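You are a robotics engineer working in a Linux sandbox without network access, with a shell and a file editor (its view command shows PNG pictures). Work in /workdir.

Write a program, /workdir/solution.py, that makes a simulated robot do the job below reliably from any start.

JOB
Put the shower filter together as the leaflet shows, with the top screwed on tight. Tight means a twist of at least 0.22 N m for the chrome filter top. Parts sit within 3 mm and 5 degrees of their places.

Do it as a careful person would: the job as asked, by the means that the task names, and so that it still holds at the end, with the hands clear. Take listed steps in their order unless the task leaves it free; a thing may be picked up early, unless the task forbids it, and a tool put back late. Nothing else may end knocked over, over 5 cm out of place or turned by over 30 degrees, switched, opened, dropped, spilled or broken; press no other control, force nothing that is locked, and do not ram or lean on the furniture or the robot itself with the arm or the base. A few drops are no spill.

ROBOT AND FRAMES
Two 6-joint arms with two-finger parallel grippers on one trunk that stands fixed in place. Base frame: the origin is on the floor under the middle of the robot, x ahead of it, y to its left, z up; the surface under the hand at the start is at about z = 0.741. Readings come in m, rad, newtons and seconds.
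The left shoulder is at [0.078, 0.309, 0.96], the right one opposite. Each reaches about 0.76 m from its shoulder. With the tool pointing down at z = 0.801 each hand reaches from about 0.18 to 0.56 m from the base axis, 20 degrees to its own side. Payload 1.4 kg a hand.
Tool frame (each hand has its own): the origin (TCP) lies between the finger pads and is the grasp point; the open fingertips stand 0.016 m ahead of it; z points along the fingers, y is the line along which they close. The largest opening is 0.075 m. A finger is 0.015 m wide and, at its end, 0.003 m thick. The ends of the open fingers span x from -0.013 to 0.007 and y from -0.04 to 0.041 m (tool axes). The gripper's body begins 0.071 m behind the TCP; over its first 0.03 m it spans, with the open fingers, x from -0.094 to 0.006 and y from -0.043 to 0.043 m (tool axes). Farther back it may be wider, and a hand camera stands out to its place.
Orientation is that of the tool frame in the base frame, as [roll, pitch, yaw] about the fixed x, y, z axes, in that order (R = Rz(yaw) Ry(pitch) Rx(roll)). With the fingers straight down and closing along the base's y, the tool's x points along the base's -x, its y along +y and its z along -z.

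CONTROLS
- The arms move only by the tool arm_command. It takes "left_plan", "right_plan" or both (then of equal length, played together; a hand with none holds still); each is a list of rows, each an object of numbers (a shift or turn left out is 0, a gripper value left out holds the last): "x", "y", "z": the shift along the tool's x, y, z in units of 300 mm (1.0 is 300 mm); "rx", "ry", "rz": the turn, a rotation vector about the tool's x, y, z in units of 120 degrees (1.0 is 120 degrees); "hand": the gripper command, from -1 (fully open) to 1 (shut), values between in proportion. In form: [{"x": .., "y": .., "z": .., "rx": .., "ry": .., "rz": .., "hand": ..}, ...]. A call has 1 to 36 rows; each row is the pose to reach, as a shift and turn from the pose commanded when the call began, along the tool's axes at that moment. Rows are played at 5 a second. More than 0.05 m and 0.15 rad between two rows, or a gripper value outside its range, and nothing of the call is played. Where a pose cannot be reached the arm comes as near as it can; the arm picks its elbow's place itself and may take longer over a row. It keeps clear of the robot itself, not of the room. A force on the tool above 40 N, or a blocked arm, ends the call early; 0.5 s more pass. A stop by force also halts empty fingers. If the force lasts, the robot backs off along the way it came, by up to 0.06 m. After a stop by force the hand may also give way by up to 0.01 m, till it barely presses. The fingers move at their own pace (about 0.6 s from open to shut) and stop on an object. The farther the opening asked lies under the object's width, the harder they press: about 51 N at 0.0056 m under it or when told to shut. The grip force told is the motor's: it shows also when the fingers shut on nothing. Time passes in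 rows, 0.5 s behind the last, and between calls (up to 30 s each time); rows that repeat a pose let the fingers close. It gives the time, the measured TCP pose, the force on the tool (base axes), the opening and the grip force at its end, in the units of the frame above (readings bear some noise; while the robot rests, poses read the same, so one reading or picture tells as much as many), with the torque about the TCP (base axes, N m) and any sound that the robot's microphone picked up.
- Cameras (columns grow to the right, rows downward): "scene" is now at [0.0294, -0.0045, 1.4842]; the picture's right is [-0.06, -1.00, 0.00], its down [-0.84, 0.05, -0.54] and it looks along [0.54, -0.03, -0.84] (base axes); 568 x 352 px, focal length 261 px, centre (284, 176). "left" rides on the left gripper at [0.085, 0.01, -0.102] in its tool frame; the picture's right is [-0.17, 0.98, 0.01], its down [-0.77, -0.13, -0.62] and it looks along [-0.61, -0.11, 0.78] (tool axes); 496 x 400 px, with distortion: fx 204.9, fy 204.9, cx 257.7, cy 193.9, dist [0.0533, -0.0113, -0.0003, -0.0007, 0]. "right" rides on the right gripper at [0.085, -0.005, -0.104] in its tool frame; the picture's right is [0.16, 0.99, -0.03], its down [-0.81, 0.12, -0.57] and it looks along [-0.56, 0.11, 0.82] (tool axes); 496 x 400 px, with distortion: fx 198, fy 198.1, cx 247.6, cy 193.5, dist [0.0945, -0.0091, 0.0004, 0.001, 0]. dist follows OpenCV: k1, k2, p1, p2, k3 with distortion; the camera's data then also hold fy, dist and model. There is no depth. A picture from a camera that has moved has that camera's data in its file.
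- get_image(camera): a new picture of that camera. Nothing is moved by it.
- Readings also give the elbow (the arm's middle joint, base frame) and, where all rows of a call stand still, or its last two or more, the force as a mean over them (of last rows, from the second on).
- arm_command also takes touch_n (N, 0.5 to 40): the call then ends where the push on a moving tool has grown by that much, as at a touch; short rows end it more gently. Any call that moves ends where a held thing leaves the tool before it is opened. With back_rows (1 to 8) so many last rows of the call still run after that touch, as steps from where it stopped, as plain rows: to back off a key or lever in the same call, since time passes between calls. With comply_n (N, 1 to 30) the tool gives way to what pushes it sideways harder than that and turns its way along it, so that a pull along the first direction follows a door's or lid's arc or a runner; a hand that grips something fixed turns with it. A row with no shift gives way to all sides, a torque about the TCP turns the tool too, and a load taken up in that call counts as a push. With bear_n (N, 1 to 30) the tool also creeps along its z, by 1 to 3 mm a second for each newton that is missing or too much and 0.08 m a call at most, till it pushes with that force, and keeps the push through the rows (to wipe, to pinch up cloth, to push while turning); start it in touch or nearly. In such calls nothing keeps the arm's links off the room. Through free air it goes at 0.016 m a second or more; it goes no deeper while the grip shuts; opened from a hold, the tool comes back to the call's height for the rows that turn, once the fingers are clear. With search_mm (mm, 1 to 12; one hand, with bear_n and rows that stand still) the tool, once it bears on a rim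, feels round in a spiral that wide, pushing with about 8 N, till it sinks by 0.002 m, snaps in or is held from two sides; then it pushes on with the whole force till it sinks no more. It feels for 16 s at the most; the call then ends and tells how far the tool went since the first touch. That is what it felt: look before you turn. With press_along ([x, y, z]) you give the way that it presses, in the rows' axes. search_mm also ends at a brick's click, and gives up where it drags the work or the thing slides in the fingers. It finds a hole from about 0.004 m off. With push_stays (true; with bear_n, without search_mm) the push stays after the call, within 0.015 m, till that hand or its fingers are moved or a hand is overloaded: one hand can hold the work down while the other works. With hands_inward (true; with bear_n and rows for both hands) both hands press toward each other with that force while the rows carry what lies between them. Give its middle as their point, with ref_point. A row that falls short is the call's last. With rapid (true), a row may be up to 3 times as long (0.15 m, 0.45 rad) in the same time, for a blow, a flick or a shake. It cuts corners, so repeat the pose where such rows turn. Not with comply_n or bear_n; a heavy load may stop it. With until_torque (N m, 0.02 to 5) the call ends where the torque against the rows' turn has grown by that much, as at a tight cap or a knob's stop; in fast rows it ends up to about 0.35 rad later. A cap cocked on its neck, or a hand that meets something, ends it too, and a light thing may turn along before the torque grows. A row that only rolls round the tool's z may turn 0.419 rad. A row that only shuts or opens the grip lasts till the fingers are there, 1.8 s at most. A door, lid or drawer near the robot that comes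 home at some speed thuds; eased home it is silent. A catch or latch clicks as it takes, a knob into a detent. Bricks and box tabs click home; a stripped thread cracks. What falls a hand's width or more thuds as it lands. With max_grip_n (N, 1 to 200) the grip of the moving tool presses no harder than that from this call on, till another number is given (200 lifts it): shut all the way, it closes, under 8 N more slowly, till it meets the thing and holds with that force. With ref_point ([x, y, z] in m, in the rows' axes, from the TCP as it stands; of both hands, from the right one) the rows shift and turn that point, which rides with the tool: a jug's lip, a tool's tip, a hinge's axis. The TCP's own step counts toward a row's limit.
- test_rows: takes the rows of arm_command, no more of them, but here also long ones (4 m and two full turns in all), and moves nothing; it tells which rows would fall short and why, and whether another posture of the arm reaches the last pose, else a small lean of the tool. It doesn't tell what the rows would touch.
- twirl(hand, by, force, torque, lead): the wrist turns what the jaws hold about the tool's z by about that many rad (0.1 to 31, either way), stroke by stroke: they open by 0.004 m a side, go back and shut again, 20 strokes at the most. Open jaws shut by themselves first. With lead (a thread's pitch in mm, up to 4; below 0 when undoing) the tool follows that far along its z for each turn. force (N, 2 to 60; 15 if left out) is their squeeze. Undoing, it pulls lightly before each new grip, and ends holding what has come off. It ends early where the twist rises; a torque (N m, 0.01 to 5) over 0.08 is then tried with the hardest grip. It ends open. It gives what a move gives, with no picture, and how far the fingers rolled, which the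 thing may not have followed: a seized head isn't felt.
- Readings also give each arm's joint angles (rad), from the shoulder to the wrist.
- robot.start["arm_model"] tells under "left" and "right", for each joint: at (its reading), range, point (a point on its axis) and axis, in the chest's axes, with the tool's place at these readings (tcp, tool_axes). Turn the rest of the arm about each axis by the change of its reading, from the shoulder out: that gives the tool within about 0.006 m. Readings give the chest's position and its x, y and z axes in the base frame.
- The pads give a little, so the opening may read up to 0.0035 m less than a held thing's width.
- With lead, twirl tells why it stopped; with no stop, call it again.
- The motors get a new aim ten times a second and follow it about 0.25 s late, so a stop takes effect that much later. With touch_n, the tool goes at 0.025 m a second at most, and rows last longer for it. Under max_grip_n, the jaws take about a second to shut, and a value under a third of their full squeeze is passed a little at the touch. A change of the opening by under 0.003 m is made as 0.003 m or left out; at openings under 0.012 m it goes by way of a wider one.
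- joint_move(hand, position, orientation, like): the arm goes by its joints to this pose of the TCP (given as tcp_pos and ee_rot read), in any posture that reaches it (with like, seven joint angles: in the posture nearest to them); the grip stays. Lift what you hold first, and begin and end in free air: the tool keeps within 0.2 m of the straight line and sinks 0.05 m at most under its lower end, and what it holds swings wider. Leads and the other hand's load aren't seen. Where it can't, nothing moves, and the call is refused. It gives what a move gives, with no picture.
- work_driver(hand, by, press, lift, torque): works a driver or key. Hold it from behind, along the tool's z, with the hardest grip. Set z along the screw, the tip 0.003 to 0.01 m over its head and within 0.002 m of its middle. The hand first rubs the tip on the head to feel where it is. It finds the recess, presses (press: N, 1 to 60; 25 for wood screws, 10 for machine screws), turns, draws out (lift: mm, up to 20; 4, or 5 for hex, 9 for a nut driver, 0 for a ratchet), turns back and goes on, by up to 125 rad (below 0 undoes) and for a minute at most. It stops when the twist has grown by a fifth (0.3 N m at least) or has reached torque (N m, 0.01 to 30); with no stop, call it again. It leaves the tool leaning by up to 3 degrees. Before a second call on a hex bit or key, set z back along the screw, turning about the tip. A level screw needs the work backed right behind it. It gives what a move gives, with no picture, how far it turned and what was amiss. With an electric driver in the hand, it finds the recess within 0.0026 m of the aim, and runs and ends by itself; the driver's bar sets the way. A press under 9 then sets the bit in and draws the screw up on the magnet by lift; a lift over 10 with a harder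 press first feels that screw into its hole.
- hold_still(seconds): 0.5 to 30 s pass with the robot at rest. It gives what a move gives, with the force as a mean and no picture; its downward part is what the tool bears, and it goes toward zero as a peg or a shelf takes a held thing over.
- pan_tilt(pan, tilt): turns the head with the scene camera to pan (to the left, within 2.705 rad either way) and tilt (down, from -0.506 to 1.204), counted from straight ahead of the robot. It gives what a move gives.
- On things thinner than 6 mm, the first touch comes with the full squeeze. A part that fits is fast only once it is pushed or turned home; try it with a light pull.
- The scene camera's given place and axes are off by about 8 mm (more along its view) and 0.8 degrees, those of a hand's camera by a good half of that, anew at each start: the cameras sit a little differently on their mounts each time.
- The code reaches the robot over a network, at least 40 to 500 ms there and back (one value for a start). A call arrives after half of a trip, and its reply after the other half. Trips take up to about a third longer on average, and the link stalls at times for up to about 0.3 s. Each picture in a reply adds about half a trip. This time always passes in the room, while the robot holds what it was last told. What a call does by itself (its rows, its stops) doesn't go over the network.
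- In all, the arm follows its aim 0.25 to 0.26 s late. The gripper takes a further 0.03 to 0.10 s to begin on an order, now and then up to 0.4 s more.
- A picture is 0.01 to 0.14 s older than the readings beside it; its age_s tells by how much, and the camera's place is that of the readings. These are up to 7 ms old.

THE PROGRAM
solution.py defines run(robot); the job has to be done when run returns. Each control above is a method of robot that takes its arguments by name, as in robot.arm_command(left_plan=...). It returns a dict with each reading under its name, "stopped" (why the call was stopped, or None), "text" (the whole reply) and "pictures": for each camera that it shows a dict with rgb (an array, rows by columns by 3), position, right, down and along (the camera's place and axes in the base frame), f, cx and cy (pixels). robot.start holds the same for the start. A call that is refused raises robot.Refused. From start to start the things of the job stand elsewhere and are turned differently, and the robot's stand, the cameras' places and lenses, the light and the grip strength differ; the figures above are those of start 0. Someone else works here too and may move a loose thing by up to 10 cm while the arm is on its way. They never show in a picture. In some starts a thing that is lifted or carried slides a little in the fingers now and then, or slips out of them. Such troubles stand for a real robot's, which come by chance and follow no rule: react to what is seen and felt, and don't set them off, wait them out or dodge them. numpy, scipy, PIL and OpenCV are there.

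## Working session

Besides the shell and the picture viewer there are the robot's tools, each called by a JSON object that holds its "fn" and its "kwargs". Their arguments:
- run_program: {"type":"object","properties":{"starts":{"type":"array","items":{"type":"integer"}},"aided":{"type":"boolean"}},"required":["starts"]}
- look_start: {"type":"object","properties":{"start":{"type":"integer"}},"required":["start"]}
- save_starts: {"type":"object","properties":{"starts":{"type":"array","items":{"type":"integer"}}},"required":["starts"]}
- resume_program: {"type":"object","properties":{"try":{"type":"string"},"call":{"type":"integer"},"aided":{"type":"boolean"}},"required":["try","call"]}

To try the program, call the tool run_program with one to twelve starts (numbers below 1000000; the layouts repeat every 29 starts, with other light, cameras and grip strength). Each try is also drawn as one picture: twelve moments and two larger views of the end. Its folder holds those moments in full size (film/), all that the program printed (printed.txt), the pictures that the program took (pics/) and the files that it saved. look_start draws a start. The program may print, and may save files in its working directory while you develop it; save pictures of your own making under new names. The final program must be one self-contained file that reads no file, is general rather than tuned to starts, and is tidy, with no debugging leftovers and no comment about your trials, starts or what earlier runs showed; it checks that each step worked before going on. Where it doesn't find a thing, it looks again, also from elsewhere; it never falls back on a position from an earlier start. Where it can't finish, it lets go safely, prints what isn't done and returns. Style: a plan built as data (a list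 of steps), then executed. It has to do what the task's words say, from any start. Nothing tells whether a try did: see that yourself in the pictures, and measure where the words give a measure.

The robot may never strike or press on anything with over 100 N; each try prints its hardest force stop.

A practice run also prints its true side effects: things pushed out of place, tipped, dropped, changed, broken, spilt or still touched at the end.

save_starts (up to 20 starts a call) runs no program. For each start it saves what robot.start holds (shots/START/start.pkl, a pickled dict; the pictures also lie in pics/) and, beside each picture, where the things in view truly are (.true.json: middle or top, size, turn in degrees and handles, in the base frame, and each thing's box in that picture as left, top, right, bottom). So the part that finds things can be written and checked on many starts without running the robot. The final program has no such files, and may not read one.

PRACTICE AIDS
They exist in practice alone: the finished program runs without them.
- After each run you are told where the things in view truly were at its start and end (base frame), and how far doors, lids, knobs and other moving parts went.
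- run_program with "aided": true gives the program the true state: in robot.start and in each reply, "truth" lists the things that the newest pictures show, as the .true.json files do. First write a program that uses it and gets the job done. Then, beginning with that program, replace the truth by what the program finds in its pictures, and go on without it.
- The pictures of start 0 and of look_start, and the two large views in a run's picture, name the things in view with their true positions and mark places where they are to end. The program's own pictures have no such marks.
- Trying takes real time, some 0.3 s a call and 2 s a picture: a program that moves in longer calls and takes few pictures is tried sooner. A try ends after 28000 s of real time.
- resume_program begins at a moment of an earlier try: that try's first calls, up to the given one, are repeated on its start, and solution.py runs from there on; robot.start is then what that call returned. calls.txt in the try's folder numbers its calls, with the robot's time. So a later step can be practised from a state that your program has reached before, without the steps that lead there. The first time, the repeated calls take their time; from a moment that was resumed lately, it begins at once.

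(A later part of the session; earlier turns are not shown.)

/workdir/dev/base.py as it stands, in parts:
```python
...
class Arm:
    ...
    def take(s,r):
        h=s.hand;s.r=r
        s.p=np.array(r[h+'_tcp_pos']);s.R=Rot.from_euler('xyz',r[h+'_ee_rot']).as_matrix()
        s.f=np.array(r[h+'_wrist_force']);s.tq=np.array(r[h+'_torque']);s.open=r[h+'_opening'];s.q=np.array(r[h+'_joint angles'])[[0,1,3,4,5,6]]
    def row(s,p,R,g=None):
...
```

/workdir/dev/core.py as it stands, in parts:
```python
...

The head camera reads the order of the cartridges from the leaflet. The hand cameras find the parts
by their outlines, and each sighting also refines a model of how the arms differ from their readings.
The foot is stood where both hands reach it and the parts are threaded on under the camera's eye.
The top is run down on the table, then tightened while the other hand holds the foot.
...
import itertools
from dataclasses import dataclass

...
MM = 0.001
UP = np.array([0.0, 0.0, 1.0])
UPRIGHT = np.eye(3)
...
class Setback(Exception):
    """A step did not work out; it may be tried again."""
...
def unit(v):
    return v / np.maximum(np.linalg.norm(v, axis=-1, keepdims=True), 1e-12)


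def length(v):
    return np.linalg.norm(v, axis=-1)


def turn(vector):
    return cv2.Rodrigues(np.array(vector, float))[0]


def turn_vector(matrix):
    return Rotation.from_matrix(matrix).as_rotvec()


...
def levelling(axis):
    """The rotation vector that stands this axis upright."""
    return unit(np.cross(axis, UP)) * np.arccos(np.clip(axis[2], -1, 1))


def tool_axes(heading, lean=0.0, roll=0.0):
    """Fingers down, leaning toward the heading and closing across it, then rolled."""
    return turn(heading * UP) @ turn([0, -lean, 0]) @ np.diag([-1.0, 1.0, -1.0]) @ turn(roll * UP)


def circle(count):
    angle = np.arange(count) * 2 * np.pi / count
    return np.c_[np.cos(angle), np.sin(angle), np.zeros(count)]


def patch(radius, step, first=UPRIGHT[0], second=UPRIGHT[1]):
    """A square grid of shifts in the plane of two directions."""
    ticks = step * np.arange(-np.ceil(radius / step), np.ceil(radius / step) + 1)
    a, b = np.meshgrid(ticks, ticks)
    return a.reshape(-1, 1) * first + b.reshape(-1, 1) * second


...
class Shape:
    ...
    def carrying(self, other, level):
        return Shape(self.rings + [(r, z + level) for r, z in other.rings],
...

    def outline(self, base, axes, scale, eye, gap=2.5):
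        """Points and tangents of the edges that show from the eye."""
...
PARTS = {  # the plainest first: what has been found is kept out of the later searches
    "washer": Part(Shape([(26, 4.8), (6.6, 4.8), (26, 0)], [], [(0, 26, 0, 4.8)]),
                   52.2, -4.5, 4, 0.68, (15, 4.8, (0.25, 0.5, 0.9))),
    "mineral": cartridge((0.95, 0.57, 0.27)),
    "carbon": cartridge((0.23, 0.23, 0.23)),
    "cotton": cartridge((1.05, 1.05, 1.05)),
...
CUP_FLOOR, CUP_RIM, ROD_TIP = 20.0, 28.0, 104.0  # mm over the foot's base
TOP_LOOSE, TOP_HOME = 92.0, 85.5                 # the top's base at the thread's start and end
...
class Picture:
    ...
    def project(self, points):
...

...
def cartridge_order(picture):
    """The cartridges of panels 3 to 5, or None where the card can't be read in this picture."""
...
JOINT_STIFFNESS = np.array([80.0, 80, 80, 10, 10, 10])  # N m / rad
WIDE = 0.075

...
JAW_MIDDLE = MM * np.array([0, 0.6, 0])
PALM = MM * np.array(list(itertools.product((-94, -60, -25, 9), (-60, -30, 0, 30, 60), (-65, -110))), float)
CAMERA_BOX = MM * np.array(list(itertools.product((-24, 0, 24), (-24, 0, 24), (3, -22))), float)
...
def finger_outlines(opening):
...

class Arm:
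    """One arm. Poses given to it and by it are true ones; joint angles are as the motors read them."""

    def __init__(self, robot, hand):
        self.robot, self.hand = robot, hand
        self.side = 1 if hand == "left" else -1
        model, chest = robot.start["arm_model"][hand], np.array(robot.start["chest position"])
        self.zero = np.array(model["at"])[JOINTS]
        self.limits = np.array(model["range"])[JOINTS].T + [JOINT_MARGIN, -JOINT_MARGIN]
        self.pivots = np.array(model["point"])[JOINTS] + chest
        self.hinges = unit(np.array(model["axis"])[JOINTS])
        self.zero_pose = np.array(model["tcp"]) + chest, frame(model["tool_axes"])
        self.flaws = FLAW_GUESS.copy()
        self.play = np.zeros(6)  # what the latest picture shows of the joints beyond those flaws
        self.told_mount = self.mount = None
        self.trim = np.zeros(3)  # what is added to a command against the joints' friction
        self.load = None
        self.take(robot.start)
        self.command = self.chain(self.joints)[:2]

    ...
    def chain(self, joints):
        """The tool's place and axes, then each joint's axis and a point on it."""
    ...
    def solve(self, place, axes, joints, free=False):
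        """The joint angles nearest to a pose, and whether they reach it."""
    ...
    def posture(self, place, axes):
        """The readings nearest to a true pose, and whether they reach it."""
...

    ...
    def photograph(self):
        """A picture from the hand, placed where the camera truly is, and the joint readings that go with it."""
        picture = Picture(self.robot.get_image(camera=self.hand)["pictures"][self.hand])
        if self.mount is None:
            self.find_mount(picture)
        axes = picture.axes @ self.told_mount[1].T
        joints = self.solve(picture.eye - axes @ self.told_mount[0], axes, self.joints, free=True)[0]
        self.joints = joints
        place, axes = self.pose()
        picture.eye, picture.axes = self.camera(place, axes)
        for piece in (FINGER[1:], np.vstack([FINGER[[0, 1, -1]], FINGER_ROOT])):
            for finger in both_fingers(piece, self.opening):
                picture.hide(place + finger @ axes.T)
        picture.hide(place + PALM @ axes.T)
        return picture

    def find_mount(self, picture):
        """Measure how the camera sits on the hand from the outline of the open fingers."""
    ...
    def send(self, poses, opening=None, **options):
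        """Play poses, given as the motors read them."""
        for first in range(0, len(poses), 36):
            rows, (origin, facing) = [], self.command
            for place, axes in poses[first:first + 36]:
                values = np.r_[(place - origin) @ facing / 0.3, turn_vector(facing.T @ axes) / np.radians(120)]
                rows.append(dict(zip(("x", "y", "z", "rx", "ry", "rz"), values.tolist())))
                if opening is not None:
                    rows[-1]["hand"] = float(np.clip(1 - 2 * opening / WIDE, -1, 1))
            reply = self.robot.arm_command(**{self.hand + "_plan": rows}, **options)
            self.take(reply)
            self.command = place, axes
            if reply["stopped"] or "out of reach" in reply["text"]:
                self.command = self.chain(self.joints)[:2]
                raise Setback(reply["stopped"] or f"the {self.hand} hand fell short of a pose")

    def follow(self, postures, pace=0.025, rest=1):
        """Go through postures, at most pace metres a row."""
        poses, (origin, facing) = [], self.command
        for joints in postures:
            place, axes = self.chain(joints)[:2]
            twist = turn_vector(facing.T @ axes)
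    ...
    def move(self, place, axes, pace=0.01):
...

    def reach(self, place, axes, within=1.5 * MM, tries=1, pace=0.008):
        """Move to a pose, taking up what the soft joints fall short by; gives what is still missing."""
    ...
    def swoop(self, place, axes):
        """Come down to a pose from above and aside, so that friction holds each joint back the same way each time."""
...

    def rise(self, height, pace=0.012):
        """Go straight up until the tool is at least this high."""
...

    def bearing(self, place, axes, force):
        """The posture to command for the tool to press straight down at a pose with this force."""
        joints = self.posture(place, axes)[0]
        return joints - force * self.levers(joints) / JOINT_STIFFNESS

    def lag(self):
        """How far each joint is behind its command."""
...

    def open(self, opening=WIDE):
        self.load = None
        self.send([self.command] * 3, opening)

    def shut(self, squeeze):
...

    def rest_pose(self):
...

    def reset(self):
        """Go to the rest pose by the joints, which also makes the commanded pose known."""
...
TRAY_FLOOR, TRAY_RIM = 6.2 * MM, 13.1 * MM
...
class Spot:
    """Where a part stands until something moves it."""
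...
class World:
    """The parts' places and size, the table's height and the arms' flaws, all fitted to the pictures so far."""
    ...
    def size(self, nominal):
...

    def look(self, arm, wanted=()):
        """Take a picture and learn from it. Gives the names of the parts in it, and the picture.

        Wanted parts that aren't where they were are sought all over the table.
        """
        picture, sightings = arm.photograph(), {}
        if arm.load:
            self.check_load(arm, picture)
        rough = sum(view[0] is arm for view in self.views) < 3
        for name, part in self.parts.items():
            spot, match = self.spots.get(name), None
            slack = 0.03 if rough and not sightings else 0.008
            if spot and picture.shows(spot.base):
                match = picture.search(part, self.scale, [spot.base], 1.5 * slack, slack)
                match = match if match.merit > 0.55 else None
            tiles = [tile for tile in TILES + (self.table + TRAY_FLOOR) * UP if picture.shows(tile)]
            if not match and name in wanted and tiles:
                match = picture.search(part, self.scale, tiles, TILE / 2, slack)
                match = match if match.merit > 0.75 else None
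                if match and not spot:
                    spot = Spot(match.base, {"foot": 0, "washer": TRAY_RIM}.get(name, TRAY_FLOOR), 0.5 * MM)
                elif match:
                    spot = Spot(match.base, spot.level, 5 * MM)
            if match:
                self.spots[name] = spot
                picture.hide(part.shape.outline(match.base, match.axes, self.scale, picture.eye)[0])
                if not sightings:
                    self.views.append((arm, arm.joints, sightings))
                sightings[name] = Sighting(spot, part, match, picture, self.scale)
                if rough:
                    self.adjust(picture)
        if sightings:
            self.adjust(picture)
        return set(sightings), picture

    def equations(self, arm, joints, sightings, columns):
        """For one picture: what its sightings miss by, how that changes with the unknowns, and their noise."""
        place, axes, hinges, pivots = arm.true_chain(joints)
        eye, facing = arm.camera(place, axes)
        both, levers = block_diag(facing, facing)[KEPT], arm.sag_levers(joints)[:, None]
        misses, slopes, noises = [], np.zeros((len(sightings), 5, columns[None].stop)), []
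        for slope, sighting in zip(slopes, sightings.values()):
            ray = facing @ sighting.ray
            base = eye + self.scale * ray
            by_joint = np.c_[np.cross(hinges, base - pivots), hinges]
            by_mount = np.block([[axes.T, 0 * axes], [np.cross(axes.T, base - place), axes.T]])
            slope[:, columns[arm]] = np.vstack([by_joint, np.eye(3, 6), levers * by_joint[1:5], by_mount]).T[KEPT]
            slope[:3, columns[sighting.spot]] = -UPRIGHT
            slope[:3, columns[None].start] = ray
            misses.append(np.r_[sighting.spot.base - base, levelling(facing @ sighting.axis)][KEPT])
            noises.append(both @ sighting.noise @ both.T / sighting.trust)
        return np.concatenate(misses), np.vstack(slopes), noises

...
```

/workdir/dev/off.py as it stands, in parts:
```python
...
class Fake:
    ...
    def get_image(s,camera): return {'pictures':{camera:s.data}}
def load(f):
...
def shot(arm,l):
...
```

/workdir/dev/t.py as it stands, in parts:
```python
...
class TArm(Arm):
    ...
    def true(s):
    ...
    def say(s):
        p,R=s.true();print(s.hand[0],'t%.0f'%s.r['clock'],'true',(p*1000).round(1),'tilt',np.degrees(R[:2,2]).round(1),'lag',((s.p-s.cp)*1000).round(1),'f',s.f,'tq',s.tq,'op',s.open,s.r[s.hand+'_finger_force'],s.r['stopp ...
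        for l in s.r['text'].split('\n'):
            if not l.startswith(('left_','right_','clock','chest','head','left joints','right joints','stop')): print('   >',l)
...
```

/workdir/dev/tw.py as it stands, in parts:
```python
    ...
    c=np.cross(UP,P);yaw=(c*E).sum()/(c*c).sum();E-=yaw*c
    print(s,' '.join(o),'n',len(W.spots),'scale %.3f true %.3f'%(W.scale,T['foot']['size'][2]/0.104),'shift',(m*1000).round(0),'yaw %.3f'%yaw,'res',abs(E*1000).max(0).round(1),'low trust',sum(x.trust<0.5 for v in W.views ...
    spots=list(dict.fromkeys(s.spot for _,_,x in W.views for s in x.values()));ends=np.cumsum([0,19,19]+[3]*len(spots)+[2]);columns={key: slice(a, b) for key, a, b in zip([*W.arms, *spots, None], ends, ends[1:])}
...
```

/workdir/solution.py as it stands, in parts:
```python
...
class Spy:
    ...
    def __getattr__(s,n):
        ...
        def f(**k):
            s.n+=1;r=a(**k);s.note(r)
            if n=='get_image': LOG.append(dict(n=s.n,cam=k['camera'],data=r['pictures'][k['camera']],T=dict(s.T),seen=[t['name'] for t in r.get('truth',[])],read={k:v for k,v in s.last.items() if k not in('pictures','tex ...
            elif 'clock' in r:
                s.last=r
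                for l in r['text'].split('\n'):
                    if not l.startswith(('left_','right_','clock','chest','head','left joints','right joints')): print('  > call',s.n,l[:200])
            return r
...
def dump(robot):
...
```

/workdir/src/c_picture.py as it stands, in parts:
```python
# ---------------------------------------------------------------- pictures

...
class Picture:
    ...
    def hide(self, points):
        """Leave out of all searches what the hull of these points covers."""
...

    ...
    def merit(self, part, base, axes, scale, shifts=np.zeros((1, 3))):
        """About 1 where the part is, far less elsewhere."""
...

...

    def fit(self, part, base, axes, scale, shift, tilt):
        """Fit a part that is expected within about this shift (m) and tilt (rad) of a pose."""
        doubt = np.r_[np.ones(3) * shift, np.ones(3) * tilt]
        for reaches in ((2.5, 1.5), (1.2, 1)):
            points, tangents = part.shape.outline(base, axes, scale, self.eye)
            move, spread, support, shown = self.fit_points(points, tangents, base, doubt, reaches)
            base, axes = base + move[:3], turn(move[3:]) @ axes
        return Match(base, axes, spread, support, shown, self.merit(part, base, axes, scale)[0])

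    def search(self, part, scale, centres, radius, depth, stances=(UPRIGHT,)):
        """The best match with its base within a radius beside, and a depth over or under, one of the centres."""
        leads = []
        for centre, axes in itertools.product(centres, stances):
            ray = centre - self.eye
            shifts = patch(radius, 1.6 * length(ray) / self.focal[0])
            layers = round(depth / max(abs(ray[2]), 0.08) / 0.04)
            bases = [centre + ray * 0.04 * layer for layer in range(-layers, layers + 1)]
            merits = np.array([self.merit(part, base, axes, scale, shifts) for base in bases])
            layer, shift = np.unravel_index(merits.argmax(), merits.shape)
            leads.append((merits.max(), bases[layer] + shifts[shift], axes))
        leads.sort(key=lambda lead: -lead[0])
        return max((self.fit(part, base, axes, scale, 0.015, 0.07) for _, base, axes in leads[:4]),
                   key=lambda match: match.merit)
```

```bash
cd /workdir; export OMP_NUM_THREADS=1 OPENBLAS_NUM_THREADS=1
python3 - <<'E'
s=open('src/f_world.py').read()
s=s.replace("""        rough = sum(view[0] is arm for view in self.views) < 3
""","""        earlier = sum(view[0] is arm for view in self.views)
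        slack = max(0.032 / (1 + earlier), 0.008)
""").replace("""            slack = 0.03 if rough and not sightings else 0.008
""","").replace("if rough:","if earlier < 2:")
s=s.replace("""                if match and not spot:
                    spot = Spot(match.base, {"foot": 0, "washer": TRAY_RIM}.get(name, TRAY_FLOOR), 0.5 * MM)
                elif match:
                    spot = Spot(match.base, spot.level, 5 * MM)
""","""                spot = match and self.new_spot(name, match.base)
""")
s=s.replace("""    def look(self""","""    def new_spot(self, name, base):
        \"\"\"The foot stands on the table. The others start in trays, but once moved may be anywhere.\"\"\"
        moved = name != "foot" and any(name in sightings for _, _, sightings in self.views)
        level = {"foot": 0, "washer": TRAY_RIM}.get(name, TRAY_FLOOR)
        self.spots[name] = Spot(base, TRAY_FLOOR, 6 * MM) if moved else Spot(base, level, 0.5 * MM)
        return self.spots[name]

    def obstacles(self, but=None):
        \"\"\"The standing parts as upright cylinders: the middle of the upper face, and the radius.\"\"\"
        shapes = [(spot.base, self.parts[name].shape) for name, spot in self.spots.items() if name != but]
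        return [(base + self.size(shape.height) * UP, self.size(shape.radius)) for base, shape in shapes]

    def room(self, points, but):
        \"\"\"The least distance of these points from the parts.\"\"\"
        return min((np.maximum(length((points - top)[:, :2]) - radius, points[:, 2] - top[2]).min()
                    for top, radius in self.obstacles(but)), default=1)

    def headroom(self, points):
        \"\"\"How far these points could sink before one of them comes near a part or a tray.\"\"\"
        floor = np.full(len(points), self.table + TRAY_RIM)
        for top, radius in self.obstacles():
            floor = np.maximum(floor, top[2] * (length((points - top)[:, :2]) < radius + 0.018))
        return (points[:, 2] - floor).min()

    def look(self""")
s=s.replace("""    def equations(self""","""    def check_load(self, arm, picture):
        \"\"\"Measure how the load sits in the fingers: it can slide along the pads and swing between them.\"\"\"
        part, (place, tool) = self.parts[arm.load.name], arm.pose()
        pivot, (base, axes) = place + tool @ FINGERTIPS, arm.load.pose(place, tool)
        for slide, swings in ((4 * MM, [0]), (14 * MM, np.arange(-0.6, 0.61, 0.06))):
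            shifts, leads = patch(slide, MM, tool[:, 0], tool[:, 2]), []
            for swing in (turn(angle * tool[:, 1]) for angle in swings):
                swung = pivot + swing @ (base - pivot)
                merits = picture.merit(part, swung, swing @ axes, self.scale, shifts)
                leads.append((merits.max(), swung + shifts[merits.argmax()], swing @ axes))
            match = picture.best_fit(part, self.scale, leads)
            if match.merit > 0.75:
                break
        if match.merit > 0.35:
            arm.load.note(match.base, match.axes, place, tool)
        if part.shape.solids:
            picture.hide(part.shape.outline(*arm.load.pose(place, tool), self.scale, picture.eye)[0])

    def equations(self""")
open('src/f_world.py','w').write(s)

s=open('src/c_picture.py').read()
s=s.replace("""        leads.sort(key=lambda lead: -lead[0])
        return max((self.fit(part, base, axes, scale, 0.015, 0.07) for _, base, axes in leads[:4]),
                   key=lambda match: match.merit)
""","""        return self.best_fit(part, scale, leads)
""")
s=s.replace("""    def search(self""","""    def best_fit(self, part, scale, leads):
        \"\"\"The best that can be made of some leads: (merit, base, axes).\"\"\"
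        leads = sorted(leads, key=lambda lead: -lead[0])[:4]
        return max((self.fit(part, base, axes, scale) for _, base, axes in leads), key=lambda match: match.merit)

    def search(self""")
s=s.replace("""    def fit(self, part, base, axes, scale, shift, tilt):
        \"\"\"Fit a part that is expected within about this shift (m) and tilt (rad) of a pose.\"\"\"
        doubt = np.r_[np.ones(3) * shift, np.ones(3) * tilt]
""","""    def fit(self, part, base, axes, scale):
        \"\"\"Fit a part whose outline lies within a few pixels of where this pose has it.\"\"\"
        doubt = np.repeat([0.015, 0.07], 3)
""")
open('src/c_picture.py','w').write(s)

s=open('src/e_arm.py').read()
s=s.replace("""PALM = MM""","""FINGERTIPS = MM * np.array([1, 0.6, 14.7])
PALM = MM""")
s=s.replace("""class Arm:""","""class Load:
    \"\"\"A part in the fingers, with its pose in the tool's axes.\"\"\"

    def __init__(self, name, *poses):
        self.name = name
        self.note(*poses)

    def note(self, base, axes, place, tool):
        self.base, self.axes = (base - place) @ tool, tool.T @ axes

    def pose(self, place, tool):
        return place + tool @ self.base, tool @ self.axes


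class Arm:""")
s=s.replace("""        if self.mount is None:
            self.find_mount(picture)
""","""        if self.mount is None:
            self.white = picture.white
            self.find_mount(picture)
        picture.white = self.white
""").replace("self.told_mount = self.mount = None","self.told_mount = self.mount = self.white = None")
s=s.replace("""        joints = self.solve(picture.eye - axes @ self.told_mount[0], axes, self.joints, free=True)[0]
        self.joints = joints
""","""        self.joints = self.solve(picture.eye - axes @ self.told_mount[0], axes, self.joints, free=True)[0]
""").replace("placed where the camera truly is, and the joint readings that go with it.","placed where the camera truly is.")
s=s.replace("""    def open(self""","""    def roll(self, angle):
        place, axes = self.command
        rows = int(abs(angle) / 0.14) + 1
        self.send([(place, axes @ turn(angle * k / rows * UP)) for k in range(1, rows + 1)])

    def relax(self):
        \"\"\"Stop pressing on whatever the hand bears on.\"\"\"
        self.follow([self.joints], pace=0.008)

    def open(self""")
open('src/e_arm.py','w').write(s)
E
cat > src/g_job.py <<'E'
# ---------------------------------------------------------------- the job

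# Where the left hand looks from (the right one mirrors it): x, y, z, heading, lean.
LOOKOUTS = [(0.39, 0.20, 0.97, -0.15, 0.05), (0.42, 0.08, 0.94, 0.45, 0.15),
            (0.44, 0.31, 0.94, -0.70, 0.10), (0.35, 0.14, 0.93, -0.30, 0.35)]
FAR_LOOKOUTS = [(0.30, 0.08, 0.97, -0.7, 0.0), (0.33, 0.36, 0.97, 0.2, 0.0), (0.50, 0.15, 0.93, -0.3, 0.3)]
WORK_SPOTS = [(0.325, 0), (0.31, 0), (0.31, 0.03), (0.31, -0.03), (0.29, 0)]
CLEARANCE = 0.026     # over things on the way, most of which a rising arm lags by
FINGER_ROOM = 0.016   # how much wider than a part the fingers open
LEAN = 0.35           # keeps the rod clear of the palm
NUDGES = [0, 2, -2, 0, 3.5, -3.5]  # mm along the line of sight, where the camera judges worst
STROKE = 1.6          # rad either way
PRESS = 20            # N on the top, so that the foot doesn't turn along on the table
TILT = 0.72           # of the filter between the two hands
TIGHT = 0.45          # N m as read, of which up to 0.12 is the wrist's own friction


class Job:
    def __init__(self, robot):
        self.robot = robot
        self.left, self.right = self.arms = Arm(robot, "left"), Arm(robot, "right")
        self.world = World(self.arms)
        self.panels = {2: "washer", 6: "shell", 7: "top"}
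        self.levels = {}  # of the parts that are on the foot, mm over its base

    # getting about

    def travel(self, arm, place, axes):
        """Go to a pose, over whatever is on the way, with the other arm out of the way."""
        for other in self.arms:
            if other is not arm and not other.load:
                self.park(other)
        self.cross(arm, place, axes)

    def park(self, arm):
        if length(arm.pose()[0] - arm.rest_pose()[0]) > 0.06:
            self.cross(arm, *arm.rest_pose())

    def cross(self, arm, place, axes):
        hull, (origin, facing) = arm.hull(arm.opening), arm.pose()
        if arm.load:
            rim = self.world.size(self.world.parts[arm.load.name].shape.radius) * circle(8)
            hull = np.vstack([hull, arm.load.base + rim @ arm.load.axes.T])
        twist = turn_vector(facing.T @ axes)
        shares = np.linspace(0, 1, 2 + int(max(length(place - origin) / 0.024, length(twist) / 0.13)))
        way = [(origin + (place - origin) * share, facing @ turn(twist * share)) for share in shares]
        height = CLEARANCE + max(at[2] - self.world.headroom(at + hull @ tool.T) for at, tool in way)
        way = [(np.r_[at[:2], max(at[2], height)], tool) for at, tool in way] + [(place, axes)]
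        arm.follow([arm.posture(*pose)[0] for pose in way])
        arm.trim = np.array([0, 0, -4 * MM])

    def search(self, names, lookouts, thorough=False):
        """Look for parts from one place after another, until they are found or, if thorough, from all."""
        for arm, (x, y, z, heading, lean) in itertools.product(self.arms, lookouts):
            missing = [name for name in names if name not in self.world.spots]
            if missing or thorough:
                self.travel(arm, np.array([x, arm.side * y, z]), tool_axes(arm.side * heading, lean))
                self.world.look(arm, missing)

    def spot(self, name):
        self.search([name], LOOKOUTS[:3])
        self.search([name], FAR_LOOKOUTS)
        if name not in self.world.spots:
            raise Setback(f"the {name} is nowhere to be seen")
        return self.world.spots[name]

    def watch(self, arm, name):
        """Look at a part that should be before the hand; it is a setback if it has gone from there."""
        before = self.world.spots[name].base
        seen, picture = self.world.look(arm, [name])
        if name not in seen:
            del self.world.spots[name]
        if name not in seen or length(self.world.spots[name].base - before) > 0.015:
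            raise Setback(f"the {name} is no longer where it was")
        return picture

    # handling one part

    def holder(self, name):
        return next((arm for arm in self.arms if arm.load and arm.load.name == name), None)

    def opening_for(self, name):
        return min(self.world.size(PARTS[name].width) + FINGER_ROOM, WIDE) if name != "foot" else 0.05

    def grip_place(self, name, base, axes):
        corner = 6 * MM * abs(axes[2, 0])  # a leaning fingertip's corner is this much lower than its middle
        return base + (PARTS[name].fingertips * MM + corner) * UP - axes @ FINGERTIPS

    def choose_grip(self, name):
        """The arm and tool axes that reach a part with room around the hand."""
        base, choices = self.spot(name).base, []
        for arm, swing, lean in itertools.product(self.arms, np.arange(-1.2, 1.3, 0.2), (LEAN, 0.5, 0.65)):
            axes = tool_axes(arm.heading(base) + swing, lean)
            place = self.grip_place(name, base, axes)
            room = self.world.room(place + arm.hull(self.opening_for(name)) @ axes.T, but=name)
            cost = max(0, 12 - room / MM) + 2 * abs(swing) + 8 * lean + 10 * length(base - arm.pivots[0])
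            choices.append((cost, arm, place, axes))
        for _, arm, place, axes in sorted(choices, key=lambda choice: choice[0]):
            beyond = 0.012 * unit(place - arm.pivots[0])
            if all(arm.posture(place + beyond + height * UP, axes)[1] for height in (0, 0.05)):
                return arm, axes
        raise Setback(f"the {name} is out of reach")

    def grip(self, arm, place, axes, width, squeeze):
        """Take hold of something of this nominal width."""
        missing = arm.reach(place, axes, within=1.2 * MM, tries=4)
        if length(missing) > 4 * MM:
            raise Setback(f"something is in the way of the {arm.hand} fingers")
        arm.shut(squeeze)
        if not -6 * MM < arm.opening - self.world.size(width) < 3 * MM:
            raise Setback(f"the {arm.hand} fingers didn't get the hold they should")

    def pick(self, name):
        arm, axes = self.choose_grip(name)
        part, spots = self.world.parts[name], self.world.spots
        over = (self.world.size(part.shape.height) - part.fingertips * MM) * UP
        back = 0.03 * unit(axes[:, 2] * [1, 1, 0])
        self.travel(arm, self.grip_place(name, spots[name].base, axes) + over + 0.035 * UP - back, axes)
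        self.watch(arm, name)
        arm.reach(self.grip_place(name, spots[name].base, axes) + over + 0.008 * UP, axes, 3 * MM, tries=2)
        self.watch(arm, name)
        arm.open(self.opening_for(name))
        self.grip(arm, self.grip_place(name, spots[name].base, axes), axes, part.width, part.squeeze)
        arm.load = Load(name, spots.pop(name).base, UPRIGHT, *arm.pose())
        arm.rise(arm.pose()[0][2] + 0.015, pace=0.006)
        self.world.look(arm)
        return arm

    def upright_at(self, arm, base):
        """The tool's pose that has its load upright with its base there."""
        axes = tool_axes(arm.heading(base), LEAN)
        axes = turn(levelling(axes @ arm.load.axes[:, 2])) @ axes
        return base - axes @ arm.load.base, axes

    def let_go(self, arm):
        arm.relax()
        arm.open()

    def stand(self, arm):
        """Stand the load on a free place that both hands reach, and see that it stays."""
        name = arm.load.name
        bases = [np.array([x, y, self.world.table]) for x, y in WORK_SPOTS]
        base = max(bases, key=lambda base: min(self.world.room(base[None], but=name), 0.075))
        self.travel(arm, *self.upright_at(arm, base + 0.022 * UP))
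        self.world.look(arm)
        arm.reach(*self.upright_at(arm, base + 0.008 * UP), tries=2)
        arm.move(*self.upright_at(arm, base - 0.004 * UP), pace=0.003)
        self.let_go(arm)
        self.world.new_spot(name, base)
        self.inspect(arm, name)

    def inspect(self, arm, name="foot"):
        """Look at a part from its side."""
        base = self.spot(name).base
        heading = np.clip(arm.heading(base) - 0.25 * arm.side, -1.3, 1.3)
        self.travel(arm, base + turn(heading * UP) @ [-0.065, 0, 0.095], tool_axes(heading, 0.5))
        return self.watch(arm, name)

    # building the stack

    def on_rod(self, level):
        return self.spot("foot").base + self.world.size(level) * UP

    def seat(self, name):
        """The level at which a part comes to rest."""
        below = [level + PARTS[other].shape.height for other, level in self.levels.items() if other != name]
        if name == "top":
            return TOP_LOOSE
        return min(below) if name == "shell" else max(below, default=CUP_FLOOR)

    def note_level(self, name, level):
        self.levels[name] = level
        shape = PARTS["foot"].shape
        for other, at in self.levels.items():
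            shape = shape.carrying(PARTS[other].shape, at)
        self.world.parts["foot"] = replace(PARTS["foot"], shape=shape, crispness=0.42)

    def level_seen(self, arm, name):
        """The level at which a part shows on the rod, or None."""
        picture, seat = self.inspect(arm), self.seat(name)
        rises = np.arange(-10, ROD_TIP - seat, 0.5)
        merits = picture.merit(PARTS[name], self.on_rod(seat), UPRIGHT, self.world.scale,
                               self.world.size(rises)[:, None] * UP)
        return seat + rises[merits.argmax()] if merits.max() > 0.3 else None

    def align(self, arm, level, nudge):
        """Hold the load upright over the rod."""
        for _ in range(5):
            aim = self.on_rod(level) + nudge
            arm.swoop(*self.upright_at(arm, aim))
            arm.trim = arm.trim + 0.9 * (self.upright_at(arm, aim)[0] - arm.pose()[0])
            self.watch(arm, "foot")
            missing = self.on_rod(level) + nudge - arm.load.pose(*arm.pose())[0]
            if length(missing[:2]) < 0.9 * MM and abs(missing[2]) < 3 * MM:
                break

    def thread(self, arm):
        """Start the load onto the rod, or the shell over the cartridges."""
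        mouth = self.seat("cartridge") if arm.load.name == "shell" else ROD_TIP
        self.travel(arm, *self.upright_at(arm, self.on_rod(ROD_TIP + 25)))
        self.watch(arm, "foot")
        for nudge in NUDGES:
            nudge = nudge * MM * turn(arm.heading(self.on_rod(0)) * UP)[:, 0]
            self.align(arm, mouth + 6, nudge)
            arm.move(*self.upright_at(arm, self.on_rod(mouth - 12) + nudge), pace=0.004)
            self.world.check_load(arm, arm.photograph())
            beyond = arm.load.pose(*arm.pose())[0] - self.on_rod(mouth)
            if beyond[2] < -6 * MM and length(beyond[:2]) < 5 * MM:
                return mouth - 12
            arm.rise(arm.pose()[0][2] + 0.02)
            self.world.new_spot("foot", self.on_rod(0))
            self.watch(arm, "foot")
        raise Setback(f"the {arm.load.name} won't go on")

    def lower(self, arm, level):
        """Take the load down from a level as far as the cup lets the fingers and the rod lets the palm."""
        place, axes = self.upright_at(arm, self.on_rod(self.seat(arm.load.name)))
        fingertips = (place + finger_outlines(arm.opening)[0] @ axes.T)[:, 2].min()
        short = max(0, self.on_rod(CUP_RIM + 2)[2] - fingertips, self.on_rod(ROD_TIP)[2] - 0.062 - place[2])
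        start = self.upright_at(arm, self.on_rod(level))[0][2] - place[2]
        for height in np.linspace(start, short, 2 + int(abs(start - short) / 0.012))[1:]:
            missing = arm.reach(place + height * UP, axes, pace=0.005)
        for aside in 2 * MM * circle(6):
            if missing[2] < -2.5 * MM:
                missing = arm.reach(place + short * UP + aside, axes, pace=0.005)

    # screwing

    def take_top(self):
        """Grip the top by its rim from straight above, with the wrist wound back."""
        arm = self.right
        axes = tool_axes(arm.heading(self.on_rod(0)), 0, -STROKE)

        def place():
            return self.grip_place("top", self.on_rod(self.levels["top"]), axes)

        if length(place() - arm.pose()[0]) > 0.012:
            self.travel(arm, place() + 0.06 * UP, axes)
            self.watch(arm, "foot")
            arm.reach(place() + 0.02 * UP, axes, tries=2)
        self.watch(arm, "foot")
        self.grip(arm, place(), axes, PARTS["top"].width, 200)

    def stroke(self):
        """Press on the top and turn it as far as the wrist goes; tells whether it still ran freely."""
        arm = self.right
        self.take_top()
        held = arm.joints
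        arm.follow([arm.bearing(held, PRESS)], pace=0.006)
        for _ in range(8):
            arm.follow([arm.bearing(held := held + STROKE / 4 * ROLL, PRESS)], rest=0)
            if arm.lag()[5] > 0.03:
                break
        free = arm.lag()[5] <= 0.03
        self.let_go(arm)
        self.note_level("top", max(self.levels["top"] - 1, TOP_HOME))
        self.world.new_spot("foot", self.on_rod(0))
        arm.roll(-STROKE - arm.joints[5])
        return free

    def hold_cup(self):
        """With the left hand, grip the cup of the filter that the right hand holds out."""
        arm, axes = self.left, tool_axes(-np.pi / 2, np.pi / 2 - TILT)
        base, stance = self.right.load.pose(*self.right.pose())
        for gap in (0.07, 0.05):
            arm.reach(base + self.world.size(19) * stance[:, 2] - gap * axes[:, 2], axes, 3 * MM, tries=2)
            match = arm.photograph().search(self.world.parts["foot"], self.world.scale, [base], 0.015, 0.012, [stance])
            if match.merit < 0.45:
                raise Setback("the left hand doesn't see the filter")
            base, stance = match.base, match.axes
        self.grip(arm, base + self.world.size(19) * stance[:, 2] - 3 * MM * axes[:, 2], axes, 60, 200)

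    def leave_cup(self):
        self.let_go(self.left)
        place, axes = self.left.pose()
        self.left.move(place - 0.07 * axes[:, 2], axes)

    def wrench(self):
        """Turn the top against the other hand; tells whether it got tight within the wrist's range."""
        arm, twist = self.right, 0
        while twist < TIGHT and arm.joints[5] < arm.limits[1, 5] - 0.2:
            arm.roll(0.12 if twist < 0.2 else 0.04)
            twist = min(-arm.torque @ arm.pose()[1][:, 2], 0.8 * JOINT_STIFFNESS[5] * arm.lag()[5])
        arm.roll(-arm.lag()[5])
        return twist >= TIGHT

    # the steps of the plan

    def prepare(self):
        for arm in self.arms:
            arm.reset()
            arm.open()
            arm.photograph()

    def read_leaflet(self):
        for pan, tilt in ((0, 0.85), (0.3, 0.7), (-0.3, 0.7), (0.1, 0.55), (-0.1, 1.0)):
            self.robot.pan_tilt(pan=pan, tilt=tilt)
            order = cartridge_order(Picture(self.robot.get_image(camera="scene")["pictures"]["scene"]))
            if order:
                self.panels.update(zip((3, 4, 5), order))
                return
        raise Setback("the leaflet can't be read")

    def survey(self):
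        self.search(PARTS, LOOKOUTS, thorough=True)
        for name in PARTS:
            self.spot(name)

    def place_foot(self):
        self.stand(self.holder("foot") or self.pick("foot"))

    def add(self, panel):
        name = self.panels[panel]
        arm = self.holder(name) or self.pick(name)
        self.lower(arm, self.thread(arm))
        self.let_go(arm)
        self.world.new_spot("foot", self.on_rod(0))
        self.note_level(name, self.seat(name))
        level = self.level_seen(arm, name)
        print("level", name, level, self.seat(name))

    def run_down(self):
        for _ in range(6):
            if not self.stroke():
                break
        print("level", self.level_seen(self.right, "top"))

    def tighten(self):
        arm = self.right
        self.take_top()
        cup = np.r_[WORK_SPOTS[0], self.world.table + 0.052]
        arm.load = Load("foot", self.world.spots.pop("foot").base, UPRIGHT, *arm.pose())
        arm.rise(arm.pose()[0][2] + 0.015, pace=0.006)
        axes = tool_axes(np.pi / 2, TILT, -0.7)
        arm.move(cup + self.world.size(19) * axes[:, 2] - axes @ arm.load.base + 0.01 * UP, axes)
        self.world.look(arm)
        beside = tool_axes(-np.pi / 2, np.pi / 2 - TILT)
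        self.cross(self.left, cup - 0.1 * beside[:, 2], beside)
        for _ in range(8):
            self.hold_cup()
            wound = arm.joints[5]
            tight = self.wrench()
            self.leave_cup()
            if tight:
                return
            arm.roll(wound - arm.joints[5])
        raise Setback("the top doesn't get tight")

    def set_down(self):
        self.park(self.left)
        self.right.roll(-self.right.joints[5])
        self.stand(self.right)

    def withdraw(self):
        for arm in self.arms:
            self.park(arm)

    def recover(self):
        for arm in self.arms:
            if not arm.load:
                self.let_go(arm)


E
cat > src/h_run.py <<'E'
# ---------------------------------------------------------------- the plan

PLAN = [
    ("get the arms ready", Job.prepare),
    ("read the leaflet", Job.read_leaflet),
    ("find the parts", Job.survey),
    ("stand the foot where both hands reach it", Job.place_foot),
    ("put in the washer", Job.add, 2),
    ("put on the first cartridge", Job.add, 3),
    ("put on the second cartridge", Job.add, 4),
    ("put on the third cartridge", Job.add, 5),
    ("put on the shell", Job.add, 6),
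    ("put on the top", Job.add, 7),
    ("run the top down its thread", Job.run_down),
    ("tighten the top", Job.tighten),
    ("stand the filter on the table", Job.set_down),
    ("take the hands away", Job.withdraw),
]
TRIES = 3


def carry_out(job, what, action, *details):
    for attempt in range(TRIES):
        try:
            if attempt:
                job.recover()
            action(job, *details)
            return True
        except (Setback, job.robot.Refused) as trouble:
            print(f"{what}: {trouble}")
    return False


def run(robot):
    job = Job(robot)
    for index, step in enumerate(PLAN):
        if not carry_out(job, *step):
            print("Not done:", "; ".join(what for what, *_ in PLAN[index:]))
            return
    print("The filter is together and its top is tight.")
E
python3 - <<'E'
s=open('/workdir/src/e_arm.py').read()
s=s.replace('''    def bearing(self, place, axes, force):
        """The posture to command for the tool to press straight down at a pose with this force."""
        joints = self.posture(place, axes)[0]
''','''    def bearing(self, joints, force):
        """The posture to command for the tool to stay in this one and press straight down with a force."""
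''')
s=s.replace("WIDE = 0.075","ROLL = np.eye(6)[5]\nWIDE = 0.075")
s=s.replace('''            self.command = place, axes
            if reply["stopped"] or''','''            self.command = place, axes
            if self.load and self.opening < self.load.width - 6 * MM:
                self.load = None
                reply["stopped"] or self.relax()
                self.command = self.chain(self.joints)[:2] if reply["stopped"] else self.command
                raise Setback(f"the part slipped out of the {self.hand} hand")
            if reply["stopped"] or''')
s=s.replace('''    def __init__(self, name, *poses):
        self.name = name
''','''    def __init__(self, name, width, *poses):
        self.name, self.width = name, width
''')
s=s.replace('''            self.command = place, axes
            if self.load and self.opening < self.load.width - 6 * MM:
                self.load = None
                reply["stopped"] or self.relax()
                self.command = self.chain(self.joints)[:2] if reply["stopped"] else self.command
                raise Setback(f"the part slipped out of the {self.hand} hand")
            if reply["stopped"] or "out of reach" in reply["text"]:
                self.command = self.chain(self.joints)[:2]
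                raise Setback(reply["stopped"] or f"the {self.hand} hand fell short of a pose")
''','''            stopped = reply["stopped"] or "out of reach" in reply["text"] and "a pose is out of reach"
            self.command = self.chain(self.joints)[:2] if stopped else (place, axes)
            if self.load and self.opening < self.load.width - 6 * MM:
                stopped, self.load = f"the {self.load.name} slipped out of the fingers", None
            if stopped:
                raise Setback(stopped)
''')
open('/workdir/src/e_arm.py','w').write(s)
s=open('/workdir/src/g_job.py').read()
s=s.replace('Load(name, spots','Load(name, arm.opening, spots').replace('Load("foot", self.world','Load("foot", arm.opening, self.world')
open('/workdir/src/g_job.py','w').write(s)
s=open('/workdir/src/a_head.py').read()
s=s.replace('import dataclass','import dataclass, replace')
open('/workdir/src/a_head.py','w').write(s)
E
cat src/[a-h]_*.py > dev/core.py
cat > dev/tg.py <<'E'
exec(open('dev/core.py').read());exec(open('dev/off.py').read())
import json
L,rb=load('runs/021_start6/log.pkl');J=Job(rb)
shot(J.left,L[1]);shot(J.right,L[4])
for v in LOOKOUTS+FAR_LOOKOUTS: print(v,*J.left.posture(np.array(v[:3]),tool_axes(*v[3:])))
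for s in range(29):
    T={}
    for f in glob.glob(f'shots/{s}/pics/*.true.json'):
        for t in json.load(open(f))['things']:
            for k in list(PARTS)+['green']:
                if k in t['name']: T[k]=t
    g=T.pop('green',None)
    J.world.spots={k:Spot(np.r_[t['centre'][:2],t['foot_top_z'][0]],0,1) for k,t in T.items()}
    J.world.scale=T['foot']['size'][2]/.104 if 'foot' in T else 1;o=[]
    if g and 'washer' in T:
        d=turn(-np.radians(g['yaw'])*UP)@(np.array(T['washer']['centre'])-g['centre']);o.append('rim %.0f'%(1000*(g['size'][0]/2-abs(d[:2]).max()-T['washer']['size'][0]/2)))
    for k in ('foot','washer','mineral','cotton','carbon','shell','top'):
        if k not in T: continue
        try:
            a,ax=J.choose_grip(k);b=J.world.spots[k].base;room=J.world.room(J.grip_place(k,b,ax)+a.hull(J.opening_for(k))@ax.T,k)
            sw=np.arctan2(ax[1,2],ax[0,2])-a.heading(b);ln=np.arccos(-ax[2,2])
            if abs(sw)>0.1 or ln>0.4 or room<0.01: o.append('%s:%s %.1f %.2f r%.0f'%(k[:3],a.hand[0],sw,ln,room*1000))
        except Setback as e: o.append(str(e).upper())
        if k=='foot': J.world.spots[k].base[:2]=0.325,0
        elif k in('washer','shell'): del J.world.spots[k]
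    print(s,' | '.join(o))
E
python3 dev/tg.py
```

```text
(0.39, 0.2, 0.97, -0.15, 0.05) [0.281 0.41  1.366 1.322 1.577 0.13 ] True
(0.42, 0.08, 0.94, 0.45, 0.15) [0.512 0.623 1.149 1.285 1.693 0.957] True
(0.44, 0.31, 0.94, -0.7, 0.1) [ 0.019  0.487  1.366  1.215  1.509 -0.679] True
(0.35, 0.14, 0.93, -0.3, 0.35) [0.514 0.096 1.93  0.778 1.644 0.201] True
(0.3, 0.08, 0.97, -0.7, 0.0) [0.737 0.382 1.413 1.353 1.571 0.037] True
(0.33, 0.36, 0.97, 0.2, 0.0) [-0.216  0.191  1.662  1.297  1.571 -0.016] True
(0.5, 0.15, 0.93, -0.3, 0.3) [0.329 0.669 1.123 1.05  1.579 0.028] True
0 rim 27 | car:l -0.0 0.50 r21
1 rim 22 | was:r -0.6 0.35 r18 | min:l -0.4 0.35 r16 | cot:l -0.4 0.35 r17
2 rim 23 | was:r 0.4 0.35 r17 | car:l 0.2 0.35 r13
3 car:l -0.2 0.35 r13 | top:r -0.0 0.50 r253
4 rim 19 | was:r -0.2 0.35 r14
5 rim 21 | was:r -0.2 0.35 r12 | cot:l 0.2 0.35 r14
6 rim 24 | car:l -0.4 0.35 r14
7 was:r 0.2 0.35 r13 | min:l -0.6 0.35 r9 | car:l -0.6 0.35 r12
8 rim 23 | was:r 0.4 0.35 r13 | car:l -0.0 0.50 r31
9 min:l 0.2 0.35 r14 | car:l 0.2 0.35 r14 | she:l -0.0 0.65 r39
10 rim 23
11 cot:l -0.2 0.50 r16 | she:r -0.0 0.50 r29
12 she:r 0.4 0.65 r13 | top:r -0.0 0.50 r235
13 rim 19 | was:r -1.0 0.35 r13 | min:l 1.0 0.35 r13 | cot:l 1.0 0.35 r12 | car:l -0.0 0.50 r25
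14 rim 20 | min:l 0.6 0.35 r17 | car:l 0.6 0.35 r16 | she:r -0.0 0.50 r23
15 rim 20
16 rim 21 | foo:l -0.0 0.50 r74
17 rim 24 | min:l 0.8 0.35 r14 | car:l 0.8 0.35 r14
18 rim 21
19 was:r -0.2 0.35 r13 | she:r -0.0 0.65 r28
20 rim 20 | was:r 0.4 0.35 r14
21 rim 13 | was:r -0.2 0.35 r19
22 was:r -0.4 0.35 r14
23 rim 16 | was:r 0.4 0.35 r13
24 rim 22 | cot:l 0.8 0.65 r14 | car:l -0.8 0.50 r13
25 rim 25 | car:l -0.0 0.50 r25
26 rim 25 | was:r -0.4 0.35 r15
27 rim 22 | min:l -0.0 0.50 r27 | cot:l 0.4 0.35 r12
28 rim 24 | min:l -0.4 0.65 r15
```

```bash
cd /workdir; cat > dev/dbg.py <<'E'


# ================= development only
LOG=[];TR=open('trace.txt','w');S={}
np.set_printoptions(precision=1, suppress=True, linewidth=200)
def tr(*a): print('%3d'%S['spy'].n,*a,file=TR,flush=True)
class Spy:
    def __init__(s,robot): s.r=robot;s.last=robot.start;s.T={};s.fresh=set();s.note(robot.start);s.n=0
    def note(s,r):
        if 'truth' in r: s.fresh=set()
        for t in r.get('truth',[]):
            for k in ('foot','washer','mineral','cotton','carbon','shell','top','leaflet'):
                if k in t['name']: s.T[k]=t;s.fresh.add(k)
    def __getattr__(s,n):
        a=getattr(s.r,n)
        if n in('start','Refused'): return a
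        def f(**k):
            s.n+=1;r=a(**k)
            if n=='get_image':
                s.note(r);d=dict(r['pictures'][k['camera']]);d['rgb']=cv2.imencode('.png',np.asarray(d['rgb']))[1]
                LOG.append(dict(n=s.n,cam=k['camera'],data=d,T=dict(s.T),seen=set(s.fresh),read={k:v for k,v in s.last.items() if k not in('pictures','text','truth','arm_model')}))
            elif 'clock' in r:
                s.last=r
                for l in r['text'].split('\n'):
                    if not l.startswith(('left_','right_','clock','chest','head','left joints','right joints')): tr('  >',l[:220])
            return r
        return f
def wrap(cls,name,after=None,before=None):
    old=getattr(cls,name)
    def new(self,*a,**k):
        if before: before(self,*a,**k)
        r=old(self,*a,**k)
        if after: after(self,r,*a,**k)
        return r
    setattr(cls,name,new)
def pname(part): return next((k for k,v in PARTS.items() if v is part),'stack')
def on_fit(p,m,part,scale,leads):
    LOG[-1].setdefault('fits',[]).append(dict(name=pname(part),px=p.project(part.shape.outline(m.base,m.axes,scale,p.eye)[0]),merit=m.merit,support=m.support,shown=m.shown,base=m.base,axes=m.axes,eye=p.eye,cam=p.axes,scale=scale,white=p.white))
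wrap(Picture,'best_fit',on_fit)
def fits(): return ' '.join('%s%d'%(f['name'][:3],f['merit']*100) for f in LOG[-1].get('fits',[]))
def rel(w,arm):
    T=S['spy'].T;o=''
    if arm.load:
        b,ax=arm.load.pose(*arm.pose());n=arm.load.name;o=' load %s tilt %.1f op %.1f'%(arm.load.base*1000,np.degrees(length(levelling(ax[:,2]))),arm.opening*1000)
        if n in T: o+='/T%s'%T[n]['tilt']
        if 'foot' in w.spots:
            e=b-w.spots['foot'].base
            if length(e[:2])<0.03:
                o+=' est %s'%(e*1000)
                if {n,'foot'}<=S['spy'].fresh: o+=' true %s ft%s'%(np.r_[np.subtract(T[n]['centre'],T['foot']['centre'])[:2],T[n]['centre'][2]-T[n]['size'][2]/2-T['foot']['foot_top_z'][0]]*1000,T['foot']['tilt'])
    return o
def on_look(w,r,arm,wanted=()): tr('   look',arm.hand[0],fits(),'s%.3f'%w.scale,rel(w,arm))
wrap(World,'look',on_look)
wrap(Arm,'reach',lambda a,r,*x,**k:tr('   reach miss',r*1000,'trim',a.trim*1000))
wrap(Arm,'shut',lambda a,r,*x:tr('   shut %.1f'%(a.opening*1000),S['spy'].last[a.hand+'_finger_force']))
wrap(Arm,'lag',lambda a,r:S.get('ln')!=S['spy'].n and (S.update(ln=S['spy'].n),tr('   q6 %.2f lag %.0f tq %.2f'%(a.joints[5],r[5]*1000,-a.torque@a.pose()[1][:,2]),S['spy'].last[a.hand+'_wrist_force'],'%.1f'%(a.opening*1000))))
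for _n in ('pick','stand','align','lower','inspect','stroke','hold_cup','wrench','recover'): wrap(Job,_n,before=lambda j,*a,_n=_n:tr(' ',_n,*[x for x in a if isinstance(x,str)]))
wrap(Job,'thread',lambda j,r,arm:tr('  threaded',fits(),rel(j.world,arm)))
def tsay(*names):
    T=S['spy'].T
    return ' '.join('%s%s t%s y%s'%(n[:3],np.r_[np.subtract(T[n]['centre'],T['foot']['centre'] if n!='foot' else 0)[:2],T[n]['foot_top_z'][0]-(T['foot']['foot_top_z'][0] if n!='foot' else 0)]*1000,T[n]['tilt'],T[n]['yaw']) for n in names if n in T and 'foot' in T)
wrap(Job,'level_seen',lambda j,r,arm,name:tr('  level',name,r,'seat',j.seat(name),tsay(name,'foot')))
wrap(Job,'stroke',lambda j,r:tr('  stroked',r,tsay('top','foot')))
_carry=carry_out
def save(job):
    import pickle,copy
    rb=job.robot;job.robot=job.left.robot=job.right.robot=None
    def plain(o,memo={}):
        if isinstance(o,(Job,Arm,World,Spot,Sighting,Load,Part,Shape)):
            if id(o) not in ids: ids[id(o)]=None;ids[id(o)]=(type(o).__name__,plain(vars(o)))
            return ('@',id(o))
        if isinstance(o,dict): return {k:plain(v) for k,v in o.items()}
        if isinstance(o,(list,tuple)): return type(o)(plain(v) for v in o)
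        return o
    ids={};root=plain(job);S.setdefault('states',{})[S['spy'].n]=pickle.dumps((root,ids));job.robot=job.left.robot=job.right.robot=rb
def carry_out(job,what,*a):
    tr('STEP',what,'clock %.0f'%S['spy'].last['clock']);S['job']=job;save(job);return _carry(job,what,*a)
_init=Setback.__init__
Setback.__init__=lambda s,*a:(_init(s,*a),tr('  SETBACK',*a,tsay(*PARTS)))[0]
_run=run
def run(robot):
    import pickle,time
    S['spy']=robot=Spy(robot);t=time.time()
    try: _run(robot)
    finally:
        tr('END',tsay(*PARTS),'scale %.3f'%S['job'].world.scale,'true %.3f'%(robot.T['foot']['size'][2]/.104) if 'foot' in robot.T else '','real %.0f cpu %.0f'%(time.time()-t,time.process_time()))
        pickle.dump((LOG,{k:v for k,v in robot.start.items() if k!='pictures'}),open('log.pkl','wb'));pickle.dump(S['states'],open('states.pkl','wb'));TR.close()
E
cat > dev/build.sh <<'E'
cd /workdir; cat src/[a-h]_*.py > dev/core.py; cat dev/core.py dev/dbg.py > solution.py; python3 -m py_compile solution.py
E
sh dev/build.sh
```

```text
(no output)
```

{"fn": "run_program", "kwargs": {"starts": [6], "aided": true}}

```text
start 6: the program ran to its end; ended at 142 s after 78 calls; force stops 0; side effects: the hand isn't clear of filter washer; picture: runs/022_start6/film.png
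truly, at the start (base frame, m): chrome filter foot middle [0.43, -0.014, 0.786], turned -143.0 degrees; blue sealing washer middle [0.453, -0.177, 0.751], turned -64.0 degrees; mineral cartridge middle [0.459, 0.173, 0.751], turned -120.0 degrees; cotton cartridge middle [0.544, 0.156, 0.751], turned -134.0 degrees; carbon cartridge middle [0.452, 0.103, 0.751], turned 24.0 degrees; clear filter shell middle [0.539, -0.159, 0.773], turned -168.0 degrees; chrome filter top middle [0.466, -0.271, 0.759], turned 52.0 degrees; green filter tray middle [0.5, -0.229, 0.741], turned -89.0 degrees; blue cartridge tray middle [0.493, 0.171, 0.741], turned -82.0 degrees
truly, at the end (base frame, m): chrome filter foot middle [0.32, -0.003, 0.786], turned -132.0 degrees; blue sealing washer middle [0.453, -0.177, 0.751], turned -64.0 degrees; mineral cartridge middle [0.459, 0.173, 0.751], turned -120.0 degrees; cotton cartridge middle [0.544, 0.156, 0.751], turned -134.0 degrees; carbon cartridge middle [0.452, 0.103, 0.751], turned 24.0 degrees; clear filter shell middle [0.539, -0.159, 0.773], turned -168.0 degrees; chrome filter top middle [0.466, -0.271, 0.759], turned 52.0 degrees; green filter tray middle [0.5, -0.229, 0.741], turned -89.0 degrees; filter leaflet middle [0.742, 0.024, 0.86], turned -99.0 degrees; blue cartridge tray middle [0.493, 0.171, 0.741], turned -82.0 degrees
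put in the washer: the washer is no longer where it was
put in the washer: the washer is no longer where it was
put in the washer: the washer is no longer where it was
Not done: put in the washer; put on the first cartridge; put on the second cartridge; put on the third cartridge; put on the shell; put on the top; run the top down its thread; tighten the top; stand the filter on the table; take the hands away
```

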